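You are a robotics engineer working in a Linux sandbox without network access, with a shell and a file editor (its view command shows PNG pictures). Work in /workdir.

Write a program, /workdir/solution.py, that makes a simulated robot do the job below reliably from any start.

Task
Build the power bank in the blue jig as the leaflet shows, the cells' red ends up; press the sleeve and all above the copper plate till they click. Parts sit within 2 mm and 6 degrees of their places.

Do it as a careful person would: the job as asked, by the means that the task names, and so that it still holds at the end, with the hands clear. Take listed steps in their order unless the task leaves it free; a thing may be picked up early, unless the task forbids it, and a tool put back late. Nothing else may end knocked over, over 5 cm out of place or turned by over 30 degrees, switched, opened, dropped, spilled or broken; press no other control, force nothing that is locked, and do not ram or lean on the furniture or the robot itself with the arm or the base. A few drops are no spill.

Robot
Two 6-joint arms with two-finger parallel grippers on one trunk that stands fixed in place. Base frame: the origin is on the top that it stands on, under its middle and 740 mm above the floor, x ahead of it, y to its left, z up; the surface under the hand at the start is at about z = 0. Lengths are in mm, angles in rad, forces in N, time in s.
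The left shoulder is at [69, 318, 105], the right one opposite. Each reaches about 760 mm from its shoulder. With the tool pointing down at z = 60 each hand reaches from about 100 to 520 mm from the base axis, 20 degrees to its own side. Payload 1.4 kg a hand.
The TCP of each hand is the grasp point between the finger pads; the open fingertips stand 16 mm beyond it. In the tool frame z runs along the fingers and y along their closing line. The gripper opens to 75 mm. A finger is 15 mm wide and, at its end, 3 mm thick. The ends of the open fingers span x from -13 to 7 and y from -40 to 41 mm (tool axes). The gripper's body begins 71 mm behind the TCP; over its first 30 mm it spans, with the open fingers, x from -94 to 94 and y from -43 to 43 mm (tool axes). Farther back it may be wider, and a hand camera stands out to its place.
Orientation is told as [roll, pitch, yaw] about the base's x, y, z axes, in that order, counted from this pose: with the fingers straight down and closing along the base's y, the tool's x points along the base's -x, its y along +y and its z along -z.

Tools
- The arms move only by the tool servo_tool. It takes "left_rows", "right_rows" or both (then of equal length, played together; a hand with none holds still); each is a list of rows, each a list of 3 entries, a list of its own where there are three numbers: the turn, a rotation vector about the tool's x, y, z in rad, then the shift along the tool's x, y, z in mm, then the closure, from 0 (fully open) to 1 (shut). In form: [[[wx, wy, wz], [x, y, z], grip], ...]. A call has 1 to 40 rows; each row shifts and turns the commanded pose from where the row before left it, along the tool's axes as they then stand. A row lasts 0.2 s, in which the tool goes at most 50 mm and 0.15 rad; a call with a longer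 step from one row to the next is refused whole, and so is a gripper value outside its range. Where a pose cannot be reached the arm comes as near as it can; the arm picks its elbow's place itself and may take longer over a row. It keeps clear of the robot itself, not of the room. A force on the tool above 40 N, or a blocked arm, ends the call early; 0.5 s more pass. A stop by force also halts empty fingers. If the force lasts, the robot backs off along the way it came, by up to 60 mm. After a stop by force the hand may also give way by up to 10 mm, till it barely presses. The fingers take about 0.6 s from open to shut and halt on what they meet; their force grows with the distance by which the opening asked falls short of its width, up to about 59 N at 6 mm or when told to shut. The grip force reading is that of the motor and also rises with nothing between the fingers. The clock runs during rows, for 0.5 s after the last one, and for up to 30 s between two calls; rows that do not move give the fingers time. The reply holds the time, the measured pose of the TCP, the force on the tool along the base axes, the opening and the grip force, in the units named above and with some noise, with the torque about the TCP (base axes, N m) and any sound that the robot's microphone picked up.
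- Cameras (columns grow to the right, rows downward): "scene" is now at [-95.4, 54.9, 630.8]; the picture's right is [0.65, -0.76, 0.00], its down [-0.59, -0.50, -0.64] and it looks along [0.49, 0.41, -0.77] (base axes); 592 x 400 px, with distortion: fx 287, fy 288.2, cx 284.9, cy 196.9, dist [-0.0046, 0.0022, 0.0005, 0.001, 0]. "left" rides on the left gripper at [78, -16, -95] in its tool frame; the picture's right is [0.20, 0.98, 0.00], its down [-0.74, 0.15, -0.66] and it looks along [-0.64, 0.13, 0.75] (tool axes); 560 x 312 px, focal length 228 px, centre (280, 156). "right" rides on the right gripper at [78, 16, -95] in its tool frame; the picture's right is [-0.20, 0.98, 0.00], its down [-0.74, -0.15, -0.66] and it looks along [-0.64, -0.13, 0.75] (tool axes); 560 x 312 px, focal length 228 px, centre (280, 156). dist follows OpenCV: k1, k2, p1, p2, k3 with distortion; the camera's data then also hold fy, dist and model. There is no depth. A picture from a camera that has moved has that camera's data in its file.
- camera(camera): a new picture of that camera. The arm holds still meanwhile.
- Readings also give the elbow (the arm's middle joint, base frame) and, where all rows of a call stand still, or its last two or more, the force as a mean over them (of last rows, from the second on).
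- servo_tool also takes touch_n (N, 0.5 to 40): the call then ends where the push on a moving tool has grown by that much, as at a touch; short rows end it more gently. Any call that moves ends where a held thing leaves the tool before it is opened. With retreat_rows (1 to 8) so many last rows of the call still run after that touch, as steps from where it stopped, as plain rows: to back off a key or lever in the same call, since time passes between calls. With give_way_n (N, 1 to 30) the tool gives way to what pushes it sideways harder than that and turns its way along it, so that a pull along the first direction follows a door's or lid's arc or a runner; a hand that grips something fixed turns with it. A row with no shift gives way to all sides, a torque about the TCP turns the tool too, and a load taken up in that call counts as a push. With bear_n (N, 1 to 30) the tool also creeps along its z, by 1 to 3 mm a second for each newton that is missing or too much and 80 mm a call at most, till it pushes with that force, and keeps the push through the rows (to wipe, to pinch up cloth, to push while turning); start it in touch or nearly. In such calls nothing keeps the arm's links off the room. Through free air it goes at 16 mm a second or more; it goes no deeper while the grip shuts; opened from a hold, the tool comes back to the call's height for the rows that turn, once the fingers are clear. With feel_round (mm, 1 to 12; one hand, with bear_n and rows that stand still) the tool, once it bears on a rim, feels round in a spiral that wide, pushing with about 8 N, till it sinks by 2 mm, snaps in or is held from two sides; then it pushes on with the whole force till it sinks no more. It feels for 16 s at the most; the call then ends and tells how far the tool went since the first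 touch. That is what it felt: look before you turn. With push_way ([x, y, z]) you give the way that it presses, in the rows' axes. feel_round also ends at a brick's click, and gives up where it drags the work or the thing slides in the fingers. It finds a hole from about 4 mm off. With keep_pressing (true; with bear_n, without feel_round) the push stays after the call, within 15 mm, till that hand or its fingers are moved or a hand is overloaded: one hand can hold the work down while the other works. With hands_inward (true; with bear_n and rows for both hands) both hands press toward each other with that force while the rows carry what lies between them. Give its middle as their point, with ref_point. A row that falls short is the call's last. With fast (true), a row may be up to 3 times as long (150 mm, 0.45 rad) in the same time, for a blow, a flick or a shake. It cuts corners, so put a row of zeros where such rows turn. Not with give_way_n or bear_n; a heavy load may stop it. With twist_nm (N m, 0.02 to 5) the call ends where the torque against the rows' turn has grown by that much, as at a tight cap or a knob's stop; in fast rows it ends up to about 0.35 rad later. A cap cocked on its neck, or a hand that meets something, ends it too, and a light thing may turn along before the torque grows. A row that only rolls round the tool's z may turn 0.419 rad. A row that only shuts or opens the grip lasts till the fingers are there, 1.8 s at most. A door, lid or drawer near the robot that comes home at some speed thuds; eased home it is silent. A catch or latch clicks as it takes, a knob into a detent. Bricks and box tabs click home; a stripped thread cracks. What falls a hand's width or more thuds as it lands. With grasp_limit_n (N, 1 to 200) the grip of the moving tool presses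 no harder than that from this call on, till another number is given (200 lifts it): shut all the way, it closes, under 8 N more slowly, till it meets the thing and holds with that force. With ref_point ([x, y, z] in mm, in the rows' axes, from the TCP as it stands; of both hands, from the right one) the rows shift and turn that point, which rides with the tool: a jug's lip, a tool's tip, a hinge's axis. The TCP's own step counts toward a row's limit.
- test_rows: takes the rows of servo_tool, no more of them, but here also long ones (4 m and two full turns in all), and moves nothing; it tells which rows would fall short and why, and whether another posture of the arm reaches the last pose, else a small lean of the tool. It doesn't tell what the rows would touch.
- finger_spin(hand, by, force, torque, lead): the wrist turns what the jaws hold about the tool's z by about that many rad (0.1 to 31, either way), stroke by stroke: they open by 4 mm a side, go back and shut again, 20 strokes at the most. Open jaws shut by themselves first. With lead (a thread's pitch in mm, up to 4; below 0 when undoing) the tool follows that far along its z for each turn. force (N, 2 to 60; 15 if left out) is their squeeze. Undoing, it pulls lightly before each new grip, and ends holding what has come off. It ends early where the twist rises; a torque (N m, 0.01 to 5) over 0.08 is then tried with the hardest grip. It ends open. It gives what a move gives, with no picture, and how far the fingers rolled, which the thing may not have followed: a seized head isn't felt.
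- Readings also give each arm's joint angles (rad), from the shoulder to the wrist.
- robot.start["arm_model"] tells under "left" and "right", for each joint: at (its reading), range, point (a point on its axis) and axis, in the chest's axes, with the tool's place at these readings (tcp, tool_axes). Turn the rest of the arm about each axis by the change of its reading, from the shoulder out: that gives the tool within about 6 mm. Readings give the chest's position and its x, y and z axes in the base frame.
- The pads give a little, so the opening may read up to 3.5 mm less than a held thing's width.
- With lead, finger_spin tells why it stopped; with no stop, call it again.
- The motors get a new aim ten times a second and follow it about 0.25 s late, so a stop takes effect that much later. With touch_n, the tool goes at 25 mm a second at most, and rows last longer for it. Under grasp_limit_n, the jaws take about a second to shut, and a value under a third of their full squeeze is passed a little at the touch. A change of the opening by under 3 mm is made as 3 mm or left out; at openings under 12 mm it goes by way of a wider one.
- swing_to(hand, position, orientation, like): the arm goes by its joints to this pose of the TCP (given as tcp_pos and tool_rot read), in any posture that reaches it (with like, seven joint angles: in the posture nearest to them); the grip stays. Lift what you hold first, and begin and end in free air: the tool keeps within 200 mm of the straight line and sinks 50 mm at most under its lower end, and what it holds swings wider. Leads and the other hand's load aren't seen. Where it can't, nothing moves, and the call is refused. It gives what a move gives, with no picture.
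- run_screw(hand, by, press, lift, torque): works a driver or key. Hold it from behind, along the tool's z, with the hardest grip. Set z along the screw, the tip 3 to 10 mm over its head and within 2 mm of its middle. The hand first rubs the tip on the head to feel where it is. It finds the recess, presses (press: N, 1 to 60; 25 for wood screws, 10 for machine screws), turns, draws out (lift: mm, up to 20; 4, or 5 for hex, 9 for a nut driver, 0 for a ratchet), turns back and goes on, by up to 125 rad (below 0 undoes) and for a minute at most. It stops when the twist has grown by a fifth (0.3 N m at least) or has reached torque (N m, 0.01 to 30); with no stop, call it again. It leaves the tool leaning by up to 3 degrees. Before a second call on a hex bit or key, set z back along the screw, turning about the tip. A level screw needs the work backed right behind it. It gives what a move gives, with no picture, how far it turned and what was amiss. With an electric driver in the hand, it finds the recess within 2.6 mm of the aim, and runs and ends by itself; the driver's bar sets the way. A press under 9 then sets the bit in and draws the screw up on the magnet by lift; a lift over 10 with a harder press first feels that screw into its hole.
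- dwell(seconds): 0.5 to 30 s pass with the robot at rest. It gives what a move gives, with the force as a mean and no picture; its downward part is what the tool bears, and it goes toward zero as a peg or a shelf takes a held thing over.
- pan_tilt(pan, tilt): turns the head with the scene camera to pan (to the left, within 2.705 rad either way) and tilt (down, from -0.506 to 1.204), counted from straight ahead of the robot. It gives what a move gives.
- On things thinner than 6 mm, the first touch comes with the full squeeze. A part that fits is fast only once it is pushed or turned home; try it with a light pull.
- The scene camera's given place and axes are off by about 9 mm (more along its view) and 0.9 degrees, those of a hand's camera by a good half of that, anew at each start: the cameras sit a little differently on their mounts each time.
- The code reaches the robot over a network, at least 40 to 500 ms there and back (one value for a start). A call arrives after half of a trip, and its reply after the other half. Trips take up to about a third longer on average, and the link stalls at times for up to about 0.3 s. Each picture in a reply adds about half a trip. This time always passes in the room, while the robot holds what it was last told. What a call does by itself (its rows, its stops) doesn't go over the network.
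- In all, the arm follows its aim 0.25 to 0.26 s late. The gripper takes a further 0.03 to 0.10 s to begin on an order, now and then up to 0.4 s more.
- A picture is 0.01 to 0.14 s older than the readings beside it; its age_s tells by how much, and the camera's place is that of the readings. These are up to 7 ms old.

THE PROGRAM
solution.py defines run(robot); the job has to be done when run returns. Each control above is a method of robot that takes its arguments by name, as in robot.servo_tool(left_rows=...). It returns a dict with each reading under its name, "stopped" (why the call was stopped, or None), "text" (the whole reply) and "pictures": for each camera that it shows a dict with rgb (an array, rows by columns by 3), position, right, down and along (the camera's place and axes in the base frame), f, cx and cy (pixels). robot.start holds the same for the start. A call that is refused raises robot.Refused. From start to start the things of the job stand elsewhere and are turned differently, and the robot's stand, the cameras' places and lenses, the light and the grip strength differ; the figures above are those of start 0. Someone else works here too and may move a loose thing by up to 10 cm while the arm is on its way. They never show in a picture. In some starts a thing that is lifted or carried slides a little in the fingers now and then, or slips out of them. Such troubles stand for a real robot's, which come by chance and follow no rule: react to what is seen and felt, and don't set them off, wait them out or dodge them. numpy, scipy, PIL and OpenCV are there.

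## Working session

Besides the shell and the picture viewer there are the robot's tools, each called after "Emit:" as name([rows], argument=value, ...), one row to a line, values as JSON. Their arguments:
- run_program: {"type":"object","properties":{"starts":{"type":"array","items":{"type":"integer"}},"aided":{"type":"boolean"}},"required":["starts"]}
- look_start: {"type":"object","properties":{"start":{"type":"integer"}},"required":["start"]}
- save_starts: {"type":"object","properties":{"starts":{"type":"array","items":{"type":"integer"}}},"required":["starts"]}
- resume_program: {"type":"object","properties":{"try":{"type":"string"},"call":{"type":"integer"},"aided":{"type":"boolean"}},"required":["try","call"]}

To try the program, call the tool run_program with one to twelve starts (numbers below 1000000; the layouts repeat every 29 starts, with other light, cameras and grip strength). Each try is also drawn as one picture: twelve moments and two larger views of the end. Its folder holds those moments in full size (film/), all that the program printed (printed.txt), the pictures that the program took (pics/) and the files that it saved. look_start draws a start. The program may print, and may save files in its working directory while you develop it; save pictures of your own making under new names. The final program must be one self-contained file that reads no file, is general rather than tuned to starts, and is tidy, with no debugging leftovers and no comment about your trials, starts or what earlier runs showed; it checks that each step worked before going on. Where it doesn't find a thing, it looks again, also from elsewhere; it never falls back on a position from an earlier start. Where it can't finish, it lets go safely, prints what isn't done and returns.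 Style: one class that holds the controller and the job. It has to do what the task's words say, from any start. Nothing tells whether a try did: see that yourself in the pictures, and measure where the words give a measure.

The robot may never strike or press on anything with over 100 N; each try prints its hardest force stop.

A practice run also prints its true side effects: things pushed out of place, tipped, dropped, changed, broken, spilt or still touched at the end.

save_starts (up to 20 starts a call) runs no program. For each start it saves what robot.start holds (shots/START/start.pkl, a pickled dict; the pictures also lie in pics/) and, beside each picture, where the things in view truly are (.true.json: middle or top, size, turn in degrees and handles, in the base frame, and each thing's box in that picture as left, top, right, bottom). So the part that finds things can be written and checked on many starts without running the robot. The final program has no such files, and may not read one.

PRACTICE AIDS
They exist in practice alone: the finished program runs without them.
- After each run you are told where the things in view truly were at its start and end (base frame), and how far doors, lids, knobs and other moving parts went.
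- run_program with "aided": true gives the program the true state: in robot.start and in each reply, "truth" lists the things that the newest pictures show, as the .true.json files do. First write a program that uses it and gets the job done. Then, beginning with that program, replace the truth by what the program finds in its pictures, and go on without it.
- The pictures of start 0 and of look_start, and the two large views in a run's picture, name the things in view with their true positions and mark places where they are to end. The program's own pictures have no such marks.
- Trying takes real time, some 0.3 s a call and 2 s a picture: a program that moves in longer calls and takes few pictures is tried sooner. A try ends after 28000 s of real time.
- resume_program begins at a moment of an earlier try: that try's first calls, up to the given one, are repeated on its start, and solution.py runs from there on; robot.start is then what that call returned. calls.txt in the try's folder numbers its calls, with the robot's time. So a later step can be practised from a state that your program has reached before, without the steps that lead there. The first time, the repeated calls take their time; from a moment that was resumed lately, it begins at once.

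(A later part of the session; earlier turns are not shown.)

Emit:
run_program(starts=[145,146,147,150,155,156,157,158,160,161], aided=true)

```text
start 145: the program ran to its end; ended at 1228 s after 698 calls; force stops 0; side effects: none; picture: runs/034_start145/film.png
truly, at the start (base frame, mm): bottom cap middle [365.0, 407.0, 5.0], turned -87.0 degrees; spring plate middle [271.0, 270.0, 18.0], turned -92.0 degrees; cell frame middle [366.0, 498.0, 38.0], turned 179.0 degrees; round cell middle [440.0, 686.0, 33.0], turned 8.0 degrees; round cell middle [390.0, 658.0, 33.0], turned -31.0 degrees; round cell middle [96.0, 573.0, 33.0], turned 85.0 degrees; round cell middle [151.0, 509.0, 33.0], turned -12.0 degrees; round cell middle [399.0, 610.0, 33.0], turned -20.0 degrees; round cell middle [347.0, 594.0, 33.0], turned 9.0 degrees; round cell middle [120.0, 746.0, 33.0], turned 31.0 degrees; copper contact plate middle [349.0, 267.0, 21.0], turned -92.0 degrees; outer sleeve middle [462.0, 578.0, 33.0], turned -82.0 degrees; charging board middle [427.0, 265.0, 21.0], turned -92.0 degrees; charge indicator middle [159.0, 454.0, 6.0], turned 107.0 degrees; torch module middle [491.0, 117.0, 6.0], turned -108.0 degrees; button cap middle [115.0, 164.0, 5.0], turned -119.0 degrees
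truly, at the end (base frame, mm): bottom cap middle [260.0, 410.0, 17.0], turned -90.0 degrees; outer sleeve middle [260.0, 410.0, 52.0], turned -90.0 degrees; charging board middle [260.0, 410.0, 97.0], turned -90.0 degrees; charge indicator middle [260.0, 435.0, 100.0], turned 69.0 degrees; torch module middle [268.0, 405.0, 100.0], turned -19.0 degrees; button cap middle [250.0, 399.0, 101.0], turned -135.0 degrees; top cap middle [260.0, 410.0, 94.0], turned -90.0 degrees; port cover middle [260.0, 380.0, 107.0], turned -90.0 degrees
The power bank is built.

start 146: the program ran to its end; ended at 1441 s after 753 calls; force stops 0; side effects: none; picture: runs/034_start146/film.png
truly, at the start (base frame, mm): bottom cap middle [353.0, 46.0, 5.0], turned -96.0 degrees; spring plate middle [240.0, -90.0, 18.0], turned -90.0 degrees; cell frame middle [433.0, 199.0, 38.0], turned 6.0 degrees; round cell middle [173.0, 80.0, 33.0], turned 153.0 degrees; round cell middle [349.0, 247.0, 33.0], turned 151.0 degrees; round cell middle [220.0, 365.0, 33.0], turned -22.0 degrees; round cell middle [397.0, 139.0, 33.0], turned 124.0 degrees; round cell middle [112.0, 81.0, 33.0], turned 59.0 degrees; round cell middle [78.0, -91.0, 33.0], turned 164.0 degrees; round cell middle [181.0, 8.0, 33.0], turned 110.0 degrees; copper contact plate middle [318.0, -90.0, 21.0], turned -90.0 degrees; outer sleeve middle [441.0, 327.0, 33.0], turned -154.0 degrees; charging board middle [396.0, -90.0, 21.0], turned -90.0 degrees; charge indicator middle [473.0, -235.0, 6.0], turned -2.0 degrees; torch module middle [233.0, -224.0, 6.0], turned -1.0 degrees; button cap middle [492.0, -176.0, 5.0], turned -102.0 degrees
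truly, at the end (base frame, mm): copper contact plate middle [260.0, 60.0, 90.0], turned -91.0 degrees; outer sleeve middle [260.0, 60.0, 52.0], turned 90.0 degrees; charging board middle [260.0, 60.0, 97.0], turned -91.0 degrees; charge indicator middle [260.0, 85.0, 100.0], turned 56.0 degrees; torch module middle [268.0, 55.0, 100.0], turned -151.0 degrees; button cap middle [250.0, 49.0, 101.0], turned -67.0 degrees; top cap middle [260.0, 60.0, 94.0], turned -90.0 degrees; rubber keymat middle [318.0, -318.0, 18.0], turned -90.0 degrees; front housing middle [240.0, -355.0, 20.0], turned -90.0 degrees
The power bank is built.

start 147: the program ran to its end; ended at 1230 s after 601 calls; force stops 0; side effects: none; picture: runs/034_start147/film.png
truly, at the start (base frame, mm): bottom cap middle [337.0, 18.0, 5.0], turned -94.0 degrees; spring plate middle [242.0, -183.0, 18.0], turned -84.0 degrees; cell frame middle [357.0, 307.0, 38.0], turned 88.0 degrees; round cell middle [347.0, 193.0, 33.0], turned 12.0 degrees; round cell middle [139.0, -66.0, 33.0], turned -118.0 degrees; round cell middle [98.0, 138.0, 33.0], turned 143.0 degrees; round cell middle [167.0, 326.0, 33.0], turned -171.0 degrees; round cell middle [427.0, 268.0, 33.0], turned -83.0 degrees; round cell middle [390.0, 166.0, 33.0], turned -14.0 degrees; round cell middle [349.0, 147.0, 33.0], turned -80.0 degrees; round cell middle [190.0, -36.0, 33.0], turned 170.0 degrees; copper contact plate middle [319.0, -175.0, 21.0], turned -84.0 degrees; outer sleeve middle [460.0, 175.0, 33.0], turned -90.0 degrees; charging board middle [397.0, -167.0, 21.0], turned -84.0 degrees; charge indicator middle [171.0, -191.0, 6.0], turned 48.0 degrees; torch module middle [330.0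, -83.0, 6.0], turned -32.0 degrees
truly, at the end (base frame, mm): bottom cap middle [260.0, 10.0, 17.0], turned -90.0 degrees; cell frame middle [260.0, 11.0, 54.0], turned -90.0 degrees; round cell middle [249.0, 43.0, 52.0], turned -52.0 degrees; round cell middle [249.0, 0.0, 52.0], turned 125.0 degrees; copper contact plate middle [260.0, 10.0, 90.0], turned -90.0 degrees; outer sleeve middle [260.0, 10.0, 52.0], turned -90.0 degrees; charging board middle [260.0, 10.0, 97.0], turned -90.0 degrees; charge indicator middle [260.0, 35.0, 100.0], turned 101.0 degrees; button cap middle [250.0, -1.0, 101.0], turned -128.0 degrees; top cap middle [260.0, 10.0, 94.0], turned -90.0 degrees; port cover middle [260.0, -20.0, 107.0], turned -91.0 degrees
The power bank is built.

start 150: the program ran to its end; ended at 2834 s after 1109 calls; force stops 0; side effects: none; picture: runs/034_start150/film.png
truly, at the start (base frame, mm): bottom cap middle [347.0, 61.0, 5.0], turned -96.0 degrees; spring plate middle [252.0, -175.0, 18.0], turned -94.0 degrees; cell frame middle [146.0, -45.0, 38.0], turned 63.0 degrees; round cell middle [175.0, 241.0, 33.0], turned 179.0 degrees; round cell middle [337.0, 227.0, 33.0], turned -104.0 degrees; round cell middle [261.0, 88.0, 33.0], turned -86.0 degrees; round cell middle [335.0, 292.0, 33.0], turned 147.0 degrees; round cell middle [62.0, 105.0, 33.0], turned 31.0 degrees; round cell middle [135.0, 159.0, 33.0], turned 42.0 degrees; round cell middle [405.0, 265.0, 33.0], turned -35.0 degrees; round cell middle [197.0, 86.0, 33.0], turned 152.0 degrees; copper contact plate middle [329.0, -180.0, 21.0], turned -94.0 degrees; outer sleeve middle [427.0, 186.0, 33.0], turned -33.0 degrees; charging board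 middle [407.0, -185.0, 21.0], turned -94.0 degrees; charge indicator middle [75.0, -178.0, 6.0], turned 19.0 degrees; torch module middle [525.0, -196.0, 6.0], turned 123.0 degrees
truly, at the end (base frame, mm): bottom cap middle [260.0, 10.0, 17.0], turned -90.0 degrees; round cell middle [249.0, -1.0, 52.0], turned 102.0 degrees; round cell middle [249.0, 20.0, 52.0], turned 7.0 degrees; round cell middle [249.0, -23.0, 52.0], turned -117.0 degrees; round cell middle [249.0, 42.0, 52.0], turned -164.0 degrees; copper contact plate middle [260.0, 9.0, 90.0], turned -90.0 degrees; outer sleeve middle [260.0, 10.0, 52.0], turned -90.0 degrees; charging board middle [260.0, 9.0, 97.0], turned -90.0 degrees; charge indicator middle [75.0, -178.0, 6.0], turned 19.0 degrees; torch module middle [268.0, 4.0, 100.0], turned 161.0 degrees; button cap middle [250.0, -2.0, 101.0], turned 24.0 degrees; port cover middle [400.0, -280.0, 20.0], turned -94.0 degrees
Not done: indicator, top cap, port cover
}, **options)
  File "solution.py", line 2447, in f
    if time.time() - T0 > globals().get('WALL', 3400): raise RuntimeError('wall time')
                                                       ^^^^^^^^^^^^^^^^^^^^^^^^^^^^^^^
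RuntimeError: wall time

start 155: the program ran to its end; ended at 1434 s after 702 calls; force stops 0; side effects: none; picture: runs/034_start155/film.png
truly, at the start (base frame, mm): bottom cap middle [381.0, -116.0, 5.0], turned -90.0 degrees; spring plate middle [175.0, -251.0, 18.0], turned -97.0 degrees; cell frame middle [359.0, 97.0, 38.0], turned -96.0 degrees; round cell middle [348.0, 218.0, 33.0], turned -23.0 degrees; round cell middle [465.0, -11.0, 33.0], turned -111.0 degrees; round cell middle [161.0, 90.0, 33.0], turned 40.0 degrees; round cell middle [286.0, 252.0, 33.0], turned 140.0 degrees; round cell middle [383.0, 2.0, 33.0], turned 163.0 degrees; round cell middle [97.0, 80.0, 33.0], turned -63.0 degrees; round cell middle [308.0, -51.0, 33.0], turned -1.0 degrees; round cell middle [156.0, -64.0, 33.0], turned -84.0 degrees; copper contact plate middle [253.0, -261.0, 21.0], turned -97.0 degrees; outer sleeve middle [440.0, 89.0, 33.0], turned -93.0 degrees; charging board middle [330.0, -270.0, 21.0], turned -97.0 degrees; charge indicator middle [408.0, -323.0, 6.0], turned -108.0 degrees; button cap middle [190.0, -164.0, 5.0], turned 29.0 degrees
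truly, at the end (base frame, mm): outer sleeve middle [260.0, -90.0, 52.0], turned -90.0 degrees; top cap middle [260.0, -90.0, 94.0], turned -90.0 degrees
The power bank is built.

start 156: the program ran to its end; ended at 1505 s after 848 calls; force stops 0; side effects: none; picture: runs/034_start156/film.png
truly, at the start (base frame, mm): bottom cap middle [281.0, 6.0, 5.0], turned -91.0 degrees; spring plate middle [231.0, -173.0, 18.0], turned -92.0 degrees; cell frame middle [308.0, 293.0, 38.0], turned -89.0 degrees; round cell middle [472.0, 250.0, 33.0], turned 80.0 degrees; round cell middle [318.0, 94.0, 33.0], turned 111.0 degrees; round cell middle [95.0, 8.0, 33.0], turned -47.0 degrees; round cell middle [124.0, 70.0, 33.0], turned 70.0 degrees; round cell middle [209.0, 365.0, 33.0], turned -18.0 degrees; round cell middle [115.0, -40.0, 33.0], turned -118.0 degrees; round cell middle [298.0, 150.0, 33.0], turned -54.0 degrees; round cell middle [66.0, 61.0, 33.0], turned -138.0 degrees; copper contact plate middle [308.0, -176.0, 21.0], turned -92.0 degrees; outer sleeve middle [405.0, 154.0, 33.0], turned -86.0 degrees; charging board middle [386.0, -180.0, 21.0], turned -92.0 degrees; charge indicator middle [141.0, -121.0, 6.0], turned 106.0 degrees; torch module middle [229.0, -82.0, 6.0], turned 10.0 degrees
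truly, at the end (base frame, mm): copper contact plate middle [210.0, 11.0, 90.0], turned -91.0 degrees; outer sleeve middle [210.0, 10.0, 52.0], turned -90.0 degrees; charging board middle [210.0, 11.0, 97.0], turned -91.0 degrees; charge indicator middle [210.0, 36.0, 100.0], turned 118.0 degrees; torch module middle [218.0, 6.0, 100.0], turned 160.0 degrees; button cap middle [200.0, 0.0, 101.0], turned 157.0 degrees; top cap middle [210.0, 10.0, 94.0], turned -90.0 degrees
The power bank is built.

start 157: the program ran to its end; ended at 1553 s after 826 calls; force stops 0; side effects: none; picture: runs/034_start157/film.png
truly, at the start (base frame, mm): bottom cap middle [370.0, -8.0, 5.0], turned -85.0 degrees; spring plate middle [268.0, -155.0, 18.0], turned -84.0 degrees; cell frame middle [370.0, 147.0, 38.0], turned -94.0 degrees; round cell middle [475.0, 315.0, 33.0], turned -52.0 degrees; round cell middle [135.0, 251.0, 33.0], turned 62.0 degrees; round cell middle [348.0, 233.0, 33.0], turned 34.0 degrees; round cell middle [152.0, -36.0, 33.0], turned 91.0 degrees; round cell middle [296.0, 336.0, 33.0], turned -11.0 degrees; round cell middle [127.0, 107.0, 33.0], turned -63.0 degrees; round cell middle [152.0, -76.0, 33.0], turned -70.0 degrees; round cell middle [84.0, 60.0, 33.0], turned -87.0 degrees; copper contact plate middle [345.0, -147.0, 21.0], turned -84.0 degrees; outer sleeve middle [459.0, 140.0, 33.0], turned -103.0 degrees; charging board middle [423.0, -138.0, 21.0], turned -84.0 degrees; charge indicator middle [373.0, 22.0, 9.0], turned -148.0 degrees; torch module middle [134.0, -228.0, 6.0], turned 84.0 degrees
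truly, at the end (base frame, mm): copper contact plate middle [260.0, 10.0, 90.0], turned -90.0 degrees; outer sleeve middle [260.0, 10.0, 52.0], turned -90.0 degrees; charging board middle [260.0, 10.0, 97.0], turned -90.0 degrees; charge indicator middle [260.0, 35.0, 100.0], turned -110.0 degrees; torch module middle [268.0, 5.0, 100.0], turned 71.0 degrees; button cap middle [250.0, -1.0, 101.0], turned 99.0 degrees; top cap middle [260.0, 10.0, 94.0], turned -90.0 degrees; rubber keymat middle [318.0, -368.0, 18.0], turned -90.0 degrees; front housing middle [240.0, -405.0, 20.0], turned -90.0 degrees
The power bank is built.

start 158: the program ran to its end; ended at 1390 s after 729 calls; force stops 0; side effects: none; picture: runs/034_start158/film.png
truly, at the start (base frame, mm): bottom cap middle [379.0, -17.0, 5.0], turned -95.0 degrees; spring plate middle [239.0, -205.0, 18.0], turned -86.0 degrees; cell frame middle [404.0, 127.0, 38.0], turned -77.0 degrees; round cell middle [385.0, 225.0, 33.0], turned 141.0 degrees; round cell middle [124.0, -130.0, 33.0], turned 81.0 degrees; round cell middle [368.0, 291.0, 33.0], turned 114.0 degrees; round cell middle [183.0, -70.0, 33.0], turned -127.0 degrees; round cell middle [455.0, 266.0, 33.0], turned 153.0 degrees; round cell middle [337.0, 253.0, 33.0], turned -103.0 degrees; round cell middle [310.0, 12.0, 33.0], turned -164.0 degrees; round cell middle [207.0, 322.0, 33.0], turned 105.0 degrees; copper contact plate middle [317.0, -199.0, 21.0], turned -86.0 degrees; outer sleeve middle [106.0, -19.0, 33.0], turned -71.0 degrees; charging board middle [394.0, -193.0, 21.0], turned -86.0 degrees; charge indicator middle [479.0, -179.0, 6.0], turned 152.0 degrees; torch module middle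 [351.0, -293.0, 14.0], turned -1.0 degrees
truly, at the end (base frame, mm): bottom cap middle [260.0, -40.0, 17.0], turned -90.0 degrees; cell frame middle [260.0, -40.0, 54.0], turned -90.0 degrees; round cell middle [249.0, -29.0, 52.0], turned 102.0 degrees; round cell middle [271.0, -29.0, 52.0], turned -31.0 degrees; round cell middle [249.0, -50.0, 52.0], turned 59.0 degrees; round cell middle [249.0, -8.0, 52.0], turned -30.0 degrees; round cell middle [271.0, -72.0, 52.0], turned 81.0 degrees; round cell middle [271.0, -50.0, 52.0], turned 149.0 degrees; round cell middle [271.0, -7.0, 52.0], turned -164.0 degrees; round cell middle [249.0, -72.0, 52.0], turned 15.0 degrees; copper contact plate middle [260.0, -40.0, 90.0], turned -91.0 degrees; charging board middle [260.0, -40.0, 97.0], turned -91.0 degrees; torch module middle [268.0, -45.0, 100.0], turned 52.0 degrees; button cap middle [249.0, -51.0, 101.0], turned 93.0 degrees; top cap middle [260.0, -40.0, 94.0], turned -90.0 degrees
The power bank is built.

start 160: the program ran to its end; ended at 991 s after 539 calls; force stops 0; side effects: none; picture: runs/034_start160/film.png
truly, at the start (base frame, mm): bottom cap middle [365.0, 60.0, 5.0], turned -90.0 degrees; spring plate middle [259.0, -117.0, 18.0], turned -91.0 degrees; cell frame middle [367.0, 182.0, 38.0], turned 169.0 degrees; round cell middle [178.0, 12.0, 33.0], turned -10.0 degrees; round cell middle [356.0, 381.0, 33.0], turned 56.0 degrees; round cell middle [412.0, 390.0, 33.0], turned 34.0 degrees; round cell middle [131.0, 59.0, 33.0], turned -46.0 degrees; round cell middle [248.0, -17.0, 33.0], turned 163.0 degrees; round cell middle [71.0, -7.0, 33.0], turned 96.0 degrees; round cell middle [310.0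, 398.0, 33.0], turned 39.0 degrees; copper contact plate middle [337.0, -119.0, 21.0], turned -91.0 degrees; outer sleeve middle [470.0, 200.0, 33.0], turned -99.0 degrees; charging board middle [415.0, -121.0, 21.0], turned -91.0 degrees; charge indicator middle [326.0, 67.0, 6.0], turned 85.0 degrees; torch module middle [200.0, -56.0, 6.0], turned -165.0 degrees; top cap middle [457.0, 60.0, 13.0], turned 62.0 degrees
truly, at the end (base frame, mm): bottom cap middle [260.0, 60.0, 17.0], turned -90.0 degrees; copper contact plate middle [260.0, 61.0, 90.0], turned -90.0 degrees; outer sleeve middle [260.0, 60.0, 52.0], turned -90.0 degrees; charging board middle [260.0, 61.0, 97.0], turned -90.0 degrees; charge indicator middle [260.0, 86.0, 100.0], turned 90.0 degrees; torch module middle [268.0, 56.0, 100.0], turned -108.0 degrees; button cap middle [250.0, 50.0, 101.0], turned -63.0 degrees; top cap middle [260.0, 60.0, 94.0], turned -90.0 degrees
The power bank is built.

start 161: the program ran to its end; ended at 1173 s after 612 calls; force stops 0; side effects: none; picture: runs/034_start161/film.png
truly, at the start (base frame, mm): bottom cap middle [359.0, 86.0, 5.0], turned -93.0 degrees; spring plate middle [240.0, -140.0, 18.0], turned -90.0 degrees; cell frame middle [352.0, 330.0, 38.0], turned -90.0 degrees; round cell middle [168.0, 139.0, 33.0], turned 158.0 degrees; round cell middle [471.0, 302.0, 33.0], turned 102.0 degrees; round cell middle [380.0, 172.0, 33.0], turned -151.0 degrees; round cell middle [188.0, -2.0, 33.0], turned 54.0 degrees; round cell middle [114.0, 51.0, 33.0], turned 48.0 degrees; round cell middle [203.0, 84.0, 33.0], turned -80.0 degrees; round cell middle [249.0, 361.0, 33.0], turned 179.0 degrees; round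 cell middle [174.0, 254.0, 33.0], turned 7.0 degrees; copper contact plate middle [318.0, -140.0, 21.0], turned -90.0 degrees; outer sleeve middle [441.0, 190.0, 33.0], turned -86.0 degrees; charging board middle [396.0, -140.0, 21.0], turned -90.0 degrees; charge indicator middle [181.0, -46.0, 6.0], turned 34.0 degrees; torch module middle [423.0, -45.0, 6.0], turned -93.0 degrees
truly, at the end (base frame, mm): copper contact plate middle [260.0, 10.0, 90.0], turned -90.0 degrees; outer sleeve middle [260.0, 10.0, 52.0], turned -90.0 degrees; charging board middle [260.0, 10.0, 97.0], turned -90.0 degrees; charge indicator middle [260.0, 35.0, 100.0], turned 0.0 degrees; torch module middle [268.0, 5.0, 100.0], turned -83.0 degrees; button cap middle [250.0, -1.0, 101.0], turned 152.0 degrees; top cap middle [260.0, 10.0, 94.0], turned -89.0 degrees; rubber keymat middle [318.0, -368.0, 18.0], turned -90.0 degrees
The power bank is built.
```

```bash
cd /workdir; python tools/sum.py 034_start145 034_start146 034_start147 034_start150 034_start155 034_start156 034_start157 034_start158 034_start160 034_start161 | sed -e 's/cell@[0-9]*: P[lr] r* *c0\.[0-9]* | //g' | cut -c1-1800
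```

```text
034_start145 surveyed@70: ex19 | bottom cap@93: Pc rr c0.6 | spring plate@120: Pp rrrrr c0.45 | cell frame@143: Pf SLID r c0.74 | cell@297: Pl SLID c0.5 | sleeve@326: Pl rrrrppp snap p c0.38 | copper plate@351: Pp r c0.68 | board@378: Pl rrrrrpp snap p c0.69 | button@569: SHIFT(butt) GONE MISSED ex3 SHIFT(butt) Pl rpppp AGAIN pppp AGAIN rrrrrpppp AGAIN SHIFT(butt) SHIFT(butt) Pl rrrrrp snap p c0.79 | torch@603: Pl rrrrrpp snap p c0.8 | indicator@634: Pl rrrrrp snap p c0.45 | top cap@661: Pc rrrrrpp snap p c0.7 | port cover@697: Pc r c0.94 pp snap p c0.96 | end@698:  | cpu 120 wall 1801 rss 248 
034_start146 surveyed@69: ex18 | bottom cap@90: Pc c0.57 | spring plate@122: Pp rrrrr c0.37 | cell frame@144: Pf c0.74 | sleeve@318: Pl rrrrrppp snap p c0.44 | copper plate@358: Pp MISSED ex2 Pp r c0.68 | board@385: Pr rrrrrpp snap p c0.63 | button@555: SHIFT(butt) Pr pppp AGAIN rrrrrpppp AGAIN rrrpppp AGAIN SHIFT(butt) SHIFT(butt) Pl r snap p c0.81 | torch@632: SHIFT(torc) SHIFT(torc) Pl rrrrrp snap p c0.75 | indicator@667: Pr rrrrrpp snap p c0.47 | top cap@719: SHIFT(top) Pc rrrrrpp snap p c0.75 | port cover@752: Pc rr c0.9 p snap p c0.93 | end@753:  | cpu 158 wall 2029 rss 344 
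034_start147 surveyed@103: ex34 | bottom cap@139: Pc SLIP#112 LOST ex2 Pc r c0.62 | spring plate@163: Pp rrr c0.5 | cell frame@186: Pf c0.51 | cell@226: Pl SLID c0.49 | sleeve@367: Pl rrrrrppp snap p c0.37 | copper plate@388: Pp c0.72 | board@414: Pr rrrrrp snap p c0.64 | button@469: SHIFT(butt) Pl rrrrrp snap p c0.67 | torch@501: Pr rrrrrp snap p c0.82 | indicator@534: Pr rrrrrp snap p c0.47 | top cap@562: Pc rrrrpp snap p c0.79 | port cover@600: Pc rrrrr c0.95 pp snap p c0.91 | end@601:  | cpu 148 wall 1728 rss 362 
034_start150 surveyed@133: ex46 | bottom cap@157: Pc r c0.59 | spring plate@183: Pp rrrrr c0.61 | cell frame@207: ex1 Pf c0.75 | sleeve@381: Pl rrrrrppp snap p c0.49 | copper plate@402: Pp r c0.7 | board@428: Pr rrrrrp snap p c0.63 | button@482: SHIFT(butt) Pr rrrrrp snap p c0.78 | torch@545: Pr rrrrrpppp AGAIN rrrrrp snap p c0.75 | end@1109: SHIFT(indi-none) ex2 SHIFT(indi-none) ex42 SHIFT(indi-none) ex2 SHIFT(indi-none) ex42 SHIFT(indi-none) ex2 SHIFT(indi-none) ex40 SHIFT(indi-none) ex23 SHIFT(indi-none) ex6 SHIFT(indi-none) SHIFT(indi-none) ex6 SHIFT(indi-none) SHIFT(indi-none) SHIFT(indi-none) SHIFT(indi-none) ex40 SHIFT(indi) MISSED Traceback ex37 | cpu 606 wall 3403 rss 415 
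034_start155 surveyed@74: ex21 | bottom cap@96: Pc c0.52 | spring plate@151: Pp rrrrr AGAIN rrrrr c0.54 | cell frame@174: Pf r c0.68 | sleeve@362: Pl GONE MISSED ex3 Pr ppp snap p c0.39 | copper plate@380: Pp c0.63 | board@407: Pr rrrrrpp snap p c0.6 | button@575: Pr RIVAL MISSED SHIFT(butt) Pr rpppp AGAIN rrrrrpppp AGAIN rrrrrpppp AGAIN SHIFT(butt) SHIFT(butt) SLID Pr p snap p c0.67 | torch@609: Pr rrrrrpp snap p c0.69 | indicator@640: Pr rrrrrp snap p c0.46 | top cap@667: Pc rrrrrpp snap p c0.73 | port cover@701: Pc c0.94 p snap p c0.91 | end@702:  | cpu 151 wall 1976 rss 320 
034_start156 surveyed@61: ex14 | bottom cap@83: Pc r c0.53 | spring plate@114: Pp rrrrr c0.49 | cell frame@138: Pf r c0.68 | sleeve@320: Pl rrrrrppp snap p c0.41 | copper plate@341: Pp r c0.69 | board@367: Pr rrrrrp snap p c0.6 | button@439: SHIFT(butt) SHIFT(butt) Pr rrp snap p c0.79 | torch@508: ex3 SHIFT(torc) GONE MISSED ex2 SHIFT(torc) Pr rrrrrp snap p c0.69 | indicator@622: Pr rrrrrpppp AGAIN rrrrrpppp AGAIN rrrrrpppp AGAIN Pr rrrrrp snap p c0.41 | top cap@651: Pc rrrrrp snap p c0.72 | port cover@847: Pc rrrrr AGAIN rrrrr AGAIN rrrrr AGAIN rrrrr AGAIN rrrrr AGAIN rrrrr AGAIN rrrrr AGAIN Pc rrrrr c0.93 p snap p c0.94 | end@848:  | cpu 167 wall 2469 rss 253 
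034_start157 surveyed@77: ex22 | bottom cap@124: SHIFT(indi) Pc r c0.52 | spring plate@148: Pp c0.54 | cell frame@182: Pf AGAIN c0.65 | sleeve@358: Pl rrrrrppp snap p c0.4 | copper plate@379: Pp r c0.65 | board@404: Pr rpp snap p c0.65 | button@674: SHIFT(butt) BLOCKED MISSED SHIFT(butt-none) ex2 SHIFT(butt) BLOCKED MISSED SHIFT(butt-none) ex42 SHIFT(butt) Pr pppp AGAIN pppp AGAIN pppp AGAIN SHIFT(butt) SHIFT(butt) Pl p snap p c0.75 | torch@731: Pr rrrrrpppp AGAIN p snap p c0.84 | indicator@763: Pl rrrrrp snap p c0.43 | top cap@790: Pc rrrrrpp snap p c0.69 | port cover@825: Pc r c0.94 p snap p c0.95 | end@826:  | cpu 227 wall 2102 rss 320 
034_start158 surveyed@54: ex11 | bottom cap@132: SHIFT(butt) Pc rrrrr AGAIN SLID rrrr c0.5 | spring plate@158: Pp rrrrr c0.49 | cell frame@182: Pf r c0.76 | sleeve@363: Pr rrrrrpp snap p c0.37 | copper plate@385: Pp r c0.59 | board@448: Pr rrrrrpppppppp AGAIN rrrrrpp snap p c0.53 | button@599: Pr rrpppp AGAIN rrrrpppp AGAIN rrrrrpppp AGAIN SHIFT(butt) SHIFT(butt) Pr rrrrr snap p c0.77 | torch@630: Pr rrrrrp snap p c0.67 | indicator@661: Pr rrrrrp snap p c0.33 | top cap@687: Pc rrrrpp snap p c0.69 | port cover@728: Pc c0.88 p snap p c0.87 | end@729:  | cpu 143 wall 2095 rss 292 
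034_start160 surveyed@53: ex11 | bottom cap@74: Pc c0.62 | spring plate@101: Pp rrrrr c0.57 | cell frame@126: Pf c0.8 | sleeve@306: Pl rrrrrppp snap p c0.5 | copper plate@330: Pp r c0.71 | board@355: Pr rpp snap p c0.65 | button@408: SHIFT(butt) Pl rrrrrp snap p c0.76 | torch@439: Pl rrrrrp snap p c0.77 | indicator@474: Pl rrrrrp snap p c0.46 | top cap@501: Pc rrrrrpp snap p c0.78 | port cover@538: Pc rrrrr c0.95 pp snap p c0.92 | end@539:  | cpu 103 wall 1430 rss 305 
034_start161 surveyed@56: ex12 | bottom cap@81: Pc rrrr c0.61 | spring plate@104: Pp r c0.61 | cell frame@129: Pf rr c0.75 | sleeve@312: Pl rrrrrppp snap p c0.47 | copper plate@332: Pp r c0.72 | board@359: Pr rrrrrpp snap p c0.69 | button@441: SHIFT(butt) Pl RIVAL MISSED SHIFT(butt) Pl rrrrrp snap p c0.84 | torch@473: Pr rrrrrp snap p c0.77 | indicator@505: Pr rrrrrpp snap p c0.47 | top cap@533: Pc rrrrrpp snap p c0.73 | port cover@611: Pc rrrrr AGAIN rrrrr AGAIN rrrrr c0.85 ppp snap p c0.97 | end@612:  | cpu 111 wall 1775 rss 306 
```

```bash
cd /workdir && cat src/45_plan.py; cat tools/plan2.py; ls runs/034_start150/*.pkl | tr '\n' ' '
```

```text
    # ------------------------------------------------------------------ planning

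    @staticmethod
    def lying(thing):
        return abs(thing.pose[2, 2]) < 0.5

    @staticmethod
    def upended(thing):
        return thing.pose[2, 2] < -0.5

    def swapped(self, name, place):
        """A round part's pose with its ends swapped."""
        return place @ pose(Z * self.models[name].top, DOWN)

    def spins(self, name, place):
        """The poses in which a part is the same as in this one, for all that is known, and a hand can close on it level."""
        turns = PARTS[name].turns or (24 if abs(place[2, 2]) > 0.97 else 2)
        spins = [place @ flat(0, 0, 0, 2 * np.pi * k / turns) for k in range(turns)]
        if name == "button" and abs(place[2, 2]) < 0.5 and not self.button_tried:
            spins += [self.swapped(name, spin) for spin in spins]
        return spins

    def starts_of(self, thing):
        """The poses in which a part may be taken, with their cost: a round one yields to fingers that close askew."""
        skews = [(0, np.zeros(3))]
        if self.lying(thing):
            skews = [(7 * bool(yaw) + 5 * bool(roll), (yaw, 0, roll)) for yaw in (0, -0.35, 0.35) for roll in (0, -0.22, 0.22)]
        elif thing.name in SMALL and thing.pose[2, 2] > 0.97:
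            skews += [(10, X * roll) for roll in (-0.21, 0.21)]
        half = Z * self.models[thing.name].top / 2
        return [(cost, place @ pose(half, turn(skew)) @ pose(-half))
                for place in self.spins(thing.name, thing.pose) for cost, skew in skews]

    @staticmethod
    def grasp(place, angle, width, cost):
        """The fingertips at a place on a part, closing along its y and tilted from its z about that line."""
        return Record(tool=place @ pose(axes=turn(Y * angle) @ DOWN) @ pose(-TIP), width=width, cost=cost)

    def upright_grasps(self, name):
        part = PARTS[name]
        holds = [(flat(0, 0, part.tip, np.pi / 2 * (name == "port cover")), part.width, 0)]
        if name == "bottom cap":
            holds += [(flat(0, y, 2.5), 5, 12) for y in (-25.5, 25.5)]
        if part.turns == 1:
            holds += [(flat(0, 0, part.tip, np.pi), part.width, 0)]
        return [self.grasp(place @ pose(Z * 6 * abs(np.sin(angle))), angle, width, cost + more * (1 + (part.level > 0)))
                for place, width, cost in holds for tilt, more in {0: 0, 8: 0.5, 16: 2, 24: 5, 32: 10}.items()
                for angle in np.radians(sorted({-tilt, tilt}))]

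    def lying_grasps(self, name, tilts, share=0.6):
        """Grasps of a round part whose x points up or down, at some tilts from its axis."""
        width, level = PARTS[name].width, share * self.models[name].top if name == "cell" else 7
        return [self.grasp(pose((np.sign(angle) * max(1.3 + 6 * abs(np.cos(angle)) - width / 2, -4), 0, level)), angle, width, cost)
                for tilt, cost in tilts.items() for angle in np.radians([-tilt, tilt])]

    def end_grasps(self, name):
        """Grasps of a lying round part by its ends."""
        width, top = PARTS[name].width, self.models[name].top
        return [self.grasp(pose((width / 2 - 2 - 6 * np.sin(abs(angle)), 0, top / 2), np.c_[-way * Y, way * Z, -X]), angle, top, 3 + 4 * abs(angle))
                for way in (-1, 1) for angle in np.radians([0, -20, 20, -31, 31, -42, 42])]

    def strain(self, arm, place, grasp, rise=15):
        """What speaks against an arm's having a grasp on a part at a pose and rising straight from there."""
        tool, postures = place @ grasp.tool, []
        for height in (-4, rise):
            postures.append(self.reach(arm, raised(tool, height), 0.03, min(grasp.width + 11, 75)))
            if postures[-1] is None:
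                return np.inf
        margins = np.minimum(postures - JOINT_LOW, JOINT_HIGH - postures).min(0)
        cramped = 0.15 * max(25 - self.guard(arm, postures[0], grasp.width), 0)
        return cramped + 10 * np.maximum(0.25 - margins, 0).sum() + norm(tool[:3, 3] - arm.base) / 150 + abs(postures[0][5])

    def clearance(self, arm, tool, opening, boxes, heights):
        """The least room of the empty hand at some heights on its way up from a pose."""
        room = np.inf
        for step in np.diff(heights, prepend=0):
            tool = self.lifted(arm, tool, step, opening)
            if tool is None or room < -7:
                return -99
            balls = self.balls_of(arm, self.reach(arm, tool, 0.0, opening), opening)
            tips = balls[:, 3] + norm(balls[:, :3] - tool[:3, 3]) < 25
            room = min(room, self.distances(boxes, balls).min(), (balls[:, 2] - balls[:, 3] + 5 * tips).min() - 2)
        return room

    def cheapest(self, arm, places, grasp, rise, weigh, limit):
        """The best of a part's poses for a grasp, by their cost, the arm's strain and a dearer weighing."""
        offers = [(cost + self.strain(arm, place, grasp, rise), place) for cost, place in places if cost < limit]
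        best = Record(cost=np.inf)
        for cost, place in sorted(offers, key=lambda offer: offer[0])[:40]:
            if cost < min(best.cost, limit):
                more, opening = weigh(place @ grasp.tool)
                more += self.failed(arm, place @ grasp.tool)
                if cost + more < best.cost:
                    best = Record(cost=cost + more, place=place, opening=opening)
        return best

    def weigh_pick(self, arm, tool, width, boxes):
        """What speaks against bringing open fingers down round a width, and the best opening for it."""
        rooms = {}
        for opening in (min(width + extra, 75) for extra in (17, 11, 7)):
            rooms[opening] = self.clearance(arm, tool, opening, boxes, (2.5, 10, 25, 55, 85))
            if not -7 < rooms[opening] < (opening - width) / 2 - 3.5:
                break
        opening = max(rooms, key=rooms.get)
        return (0.6 * max(6 - rooms[opening], 0) ** 2 if rooms[opening] > 1 else np.inf), opening

    def stop_over(self, arm, tool, width, boxes):
        """How far over a pose the hand has to stay for its fingers to be free of all that stands there."""
        heights = (height for height in np.r_[0:8:1.0, 8:25:2.0]
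                   if self.clearance(arm, tool, width + 3, boxes, (height + 0.5,)) > 0.3)
        return next(heights, np.inf)

    def weigh_put(self, arm, tool, width, boxes, slack):
        """What speaks against letting go of a part at most `slack` over its place, and the opening for it."""
        height, opening = self.stop_over(arm, tool, width, boxes) if slack else 0, min(width + (7 if slack else 16), 75)
        heights = height + np.array([4, 15, 40] if slack else [0.5, 15, 50, 85])
        room = self.clearance(arm, tool, opening, boxes, heights) if height <= slack else -1
        return (0.3 * height + 0.4 * max(4 + 2 * (not slack) - room, 0) ** 2 if room > 0.5 else np.inf), opening

    def failed(self, arm, tool):
        """What speaks against a pose near which the arm has failed before."""
        return sum(6 for name, other in self.failures if name == arm.name and norm(gap(tool, other) * (60, 60, 60, 1, 1, 1)) < 14)

    def best_pick(self, arm, grasp, places, boxes, limit):
        return self.cheapest(arm, places, grasp, 15, lambda tool: self.weigh_pick(arm, tool, grasp.width, boxes), limit)

    def best_put(self, arm, grasp, places, boxes, rise, slack, limit):
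        return self.cheapest(arm, places, grasp, rise, lambda tool: self.weigh_put(arm, tool, grasp.width, boxes, slack), limit)

    def plan(self, thing, grasps, targets, rise=15, slack=0.0, berth=0.0):
        """The best arm, grasp and pair of poses to take a part to one of some targets, or None."""
        thing.pose = raised(thing.pose, max(-1 - self.level_of(thing.name, thing.pose), 0))
        best, starts = Record(cost=PLAN_LIMIT), self.starts_of(thing)
        for arm in self.arms.values():
            boxes, without = self.obstacles(arm), self.obstacles(arm, [thing], berth)
            for grasp in sorted(grasps, key=lambda grasp: grasp.cost):
                cost = grasp.cost + (arm is not self.busy)
                pick = self.best_pick(arm, grasp, starts, boxes, best.cost - cost - 1)
                put = self.best_put(arm, grasp, targets, without, rise, slack, best.cost - cost - pick.cost)
                if cost + pick.cost + put.cost < best.cost:
                    best = Record(cost=cost + pick.cost + put.cost, thing=thing, arm=arm, grasp=grasp, pick=pick, put=put,
                                  refused=False)
        return best if best.cost < PLAN_LIMIT else None

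    def seat_of(self, name, hole=(0, 0, 0)):
        """Where a part belongs, whether or not the parts under it are there yet."""
        base = self.jig.pose if PARTS[name].on == "jig" else self.seat_of(PARTS[name].on)
        return base @ pose(np.add(PARTS[name].seat, hole))

    def stack_top(self):
        return max(thing.pose[2, 3] + self.models[thing.name].top for thing in self.stack)

    def plan_seating(self, thing, seat, berth=7.0):
        """A plan that takes a part straight to its seat, with room to rub it in, or None."""
        if self.lying(thing) or self.upended(thing):
            return None
        part = PARTS[thing.name]
        rise = max(self.stack_top() - seat[2, 3] if thing.name in ("cell", "sleeve") else 0, part.entry) + 10
        targets = [(0, place) for place in self.spins(thing.name, seat)]
        return self.plan(thing, self.upright_grasps(thing.name), targets, rise, max(part.entry - 1.5, 1), berth)

    def free_spots(self, thing):
        """Some spots of bare table near the jig, well apart, each with what speaks against it."""
        boxes = self.boxes([(other.pose @ place, half, corner) for other in self.things if other is not thing
                            for place, half, corner in self.models[other.name].boxes] + self.fixtures(self.busy))
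        room = self.measure(boxes, self.table * (1, 1, 0.3)).min(0) - self.models[thing.name].radius
        away = self.table[:, :2] - self.jig.pose[:2, 3]
        costs = 0.15 * np.maximum(55 - room, 0) + norm(away) / 150 + 10 * self.interest
        spots = []
        for index in np.argsort(costs):
            point = self.table[index, :2]
            fair = room[index] > 14 and -250 < away[index, 1] < 400 and 110 < point[0] < self.jig.pose[0, 3] + 170
            if fair and len(spots) < 14 and all(norm(point - other) > 44 for _, other in spots):
                spots.append((costs[index], point))
        return spots

    def plan_standing(self, thing):
        """A plan that stands a part on a free spot from which one of the arms can seat it, or None."""
        name, part, lying = thing.name, PARTS[thing.name], self.lying(thing)
        if part.level and name != "port cover" or self.upended(thing):
            return None
        seats = self.spins(name, self.seat_of(name))
        onward = [(arm, grasp, grasp.cost + min(self.strain(arm, seat, grasp, part.entry + 10) for seat in seats))
                  for arm in self.arms.values() for grasp in self.upright_grasps(name) if grasp.cost < 5]
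        onward = sorted((way for way in onward if way[2] < np.inf), key=lambda way: way[2])[:6]
        leans = {0: 0, 10: 0.5, 17: 1.5, 24: 5} if lying and name != "cell" else {0: 0}
        targets = []
        for cost, point in self.free_spots(thing):
            yaws = np.arange(12) * np.pi / 6
            ways = [min((more + self.strain(arm, flat(*point, 0, yaw), grasp) for arm, grasp, more in onward), default=np.inf) for yaw in yaws]
            for index, yaw in enumerate(yaws):
                way = min(ways[index::12] if part.turns == 1 else ways[index % 6::6] if part.turns else ways)
                targets += [(cost + way + more, self.tipped(name, (*point, 0), yaw, np.radians(lean)) @ flat(0, 0, 0, spin))
                            for lean, more in leans.items() for spin in ((0, np.pi) if lean else (0,)) if way < np.inf]
        return self.plan(thing, self.lying_grasps(name, RAISING) if lying else self.upright_grasps(name), targets)

    def plan_laying(self, thing):
        """A plan that lays a lying or upended round part on a free spot where it is easy to raise, or None."""
        name, targets = thing.name, []
        if PARTS[name].turns or thing.pose[2, 2] > 0.5:
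            return None
        if self.upended(thing):
            grasps = self.lying_grasps(name, {172: 2, 160: 0, 148: 1, 136: 4})
            grasps += self.lying_grasps(name, {180 - tilt: cost for tilt, cost in RAISING.items()}, 0.4) * (name == "cell")
            leans = {90: 0, 104: 0.5, 116: 2} if name in ("button", "torch") else {90: 0}
        else:
            grasps = self.lying_grasps(name, {90 + tilt: (tilt / 18) ** 2 for tilt in range(-36, 37, 9)}) + self.end_grasps(name)
            leans = {90: 0}
        arms = [(arm, self.obstacles(arm, [thing])) for arm in self.arms.values()]
        for (cost, point), yaw in itertools.product(self.free_spots(thing), np.arange(12) * np.pi / 6):
            spins = [(0, spin) for spin in self.spins(name, self.tipped(name, (*point, 0), yaw))]
            way = 9
            for (arm, boxes), grasp in itertools.product(arms, self.lying_grasps(name, {60: 0})):
                way = min(way, self.best_pick(arm, grasp, spins, boxes, way).cost)
            targets += [(cost + way + more, self.tipped(name, (*point, 0), yaw, np.radians(lean)) @ flat(0, 0, 0, spin))
                        for lean, more in leans.items() for spin in (0, np.pi) if way < 9]
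        return self.plan(thing, grasps, targets)
"""plan2.py RUN name : plan for a part from the surveyed state of a run"""
exec(open('/workdir/dev/vis.py').read())
import re
def desc(pl):
    if not pl: return None
    t=pl.grasp.tool;til=np.degrees(np.arctan2(t[0,2]+t[1,2],-t[2,2]))
    return f'{pl.arm.name[0]}{til:+.0f}:{pl.cost:.0f} to {pl.put.place[:3,3].round()} {pl.put.place[2,2]:.1f}'
for a in sys.argv[1:]:
    run,name=a.split(':');n=re.search(r'MARK (\d+) surveyed',open(rundir(run)+'/log.txt').read()).group(1)
    v=V(run,n);v.button_tried=False;v.dropped=set()
    for k in PARTS:
        if k==name: break
        for hole in (HOLES if k=='cell' else [(0,0,0)]):
            if v.loose(k): v.things.remove(v.loose(k)[0])
            v.stack.append(v.add(k,v.seat_of(k,hole),built=True))
    for th in v.loose(name):
        if name=='cell' and not v.lying(th): continue
        t0=time.time();p=v.plan_seating(th,v.seat_of(name,HOLES[0] if name=='cell' else (0,0,0)));s=None if p else v.plan_standing(th);t1=time.time();l=None if p or s else v.plan_laying(th)
        print(run,name,v.middle(th).round(),th.pose[:3,2].round(1),'seat',desc(p),'stand',desc(s),'lay',desc(l),'%.0fs %.0fs'%(t1-t0,time.time()-t1),flush=True)
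runs/034_start150/log.pkl runs/034_start150/state_1109.pkl runs/034_start150/state_133.pkl runs/034_start150/state_148.pkl runs/034_start150/state_157.pkl runs/034_start150/state_170.pkl runs/034_start150/state_183.pkl runs/034_start150/state_198.pkl runs/034_start150/state_207.pkl runs/034_start150/state_220.pkl runs/034_start150/state_226.pkl runs/034_start150/state_238.pkl runs/034_start150/state_244.pkl runs/034_start150/state_256.pkl runs/034_start150/state_262.pkl runs/034_start150/state_274.pkl runs/034_start150/state_280.pkl runs/034_start150/state_291.pkl runs/034_start150/state_297.pkl runs/034_start150/state_309.pkl runs/034_start150/state_315.pkl runs/034_start150/state_327.pkl runs/034_start150/state_333.pkl runs/034_start150/state_347.pkl runs/034_start150/state_353.pkl runs/034_start150/state_366.pkl runs/034_start150/state_381.pkl runs/034_start150/state_395.pkl runs/034_start150/state_402.pkl runs/034_start150/state_415.pkl runs/034_start150/state_428.pkl runs/034_start150/state_469.pkl runs/034_start150/state_482.pkl runs/034_start150/state_502.pkl runs/034_start150/state_516.pkl runs/034_start150/state_545.pkl 
```

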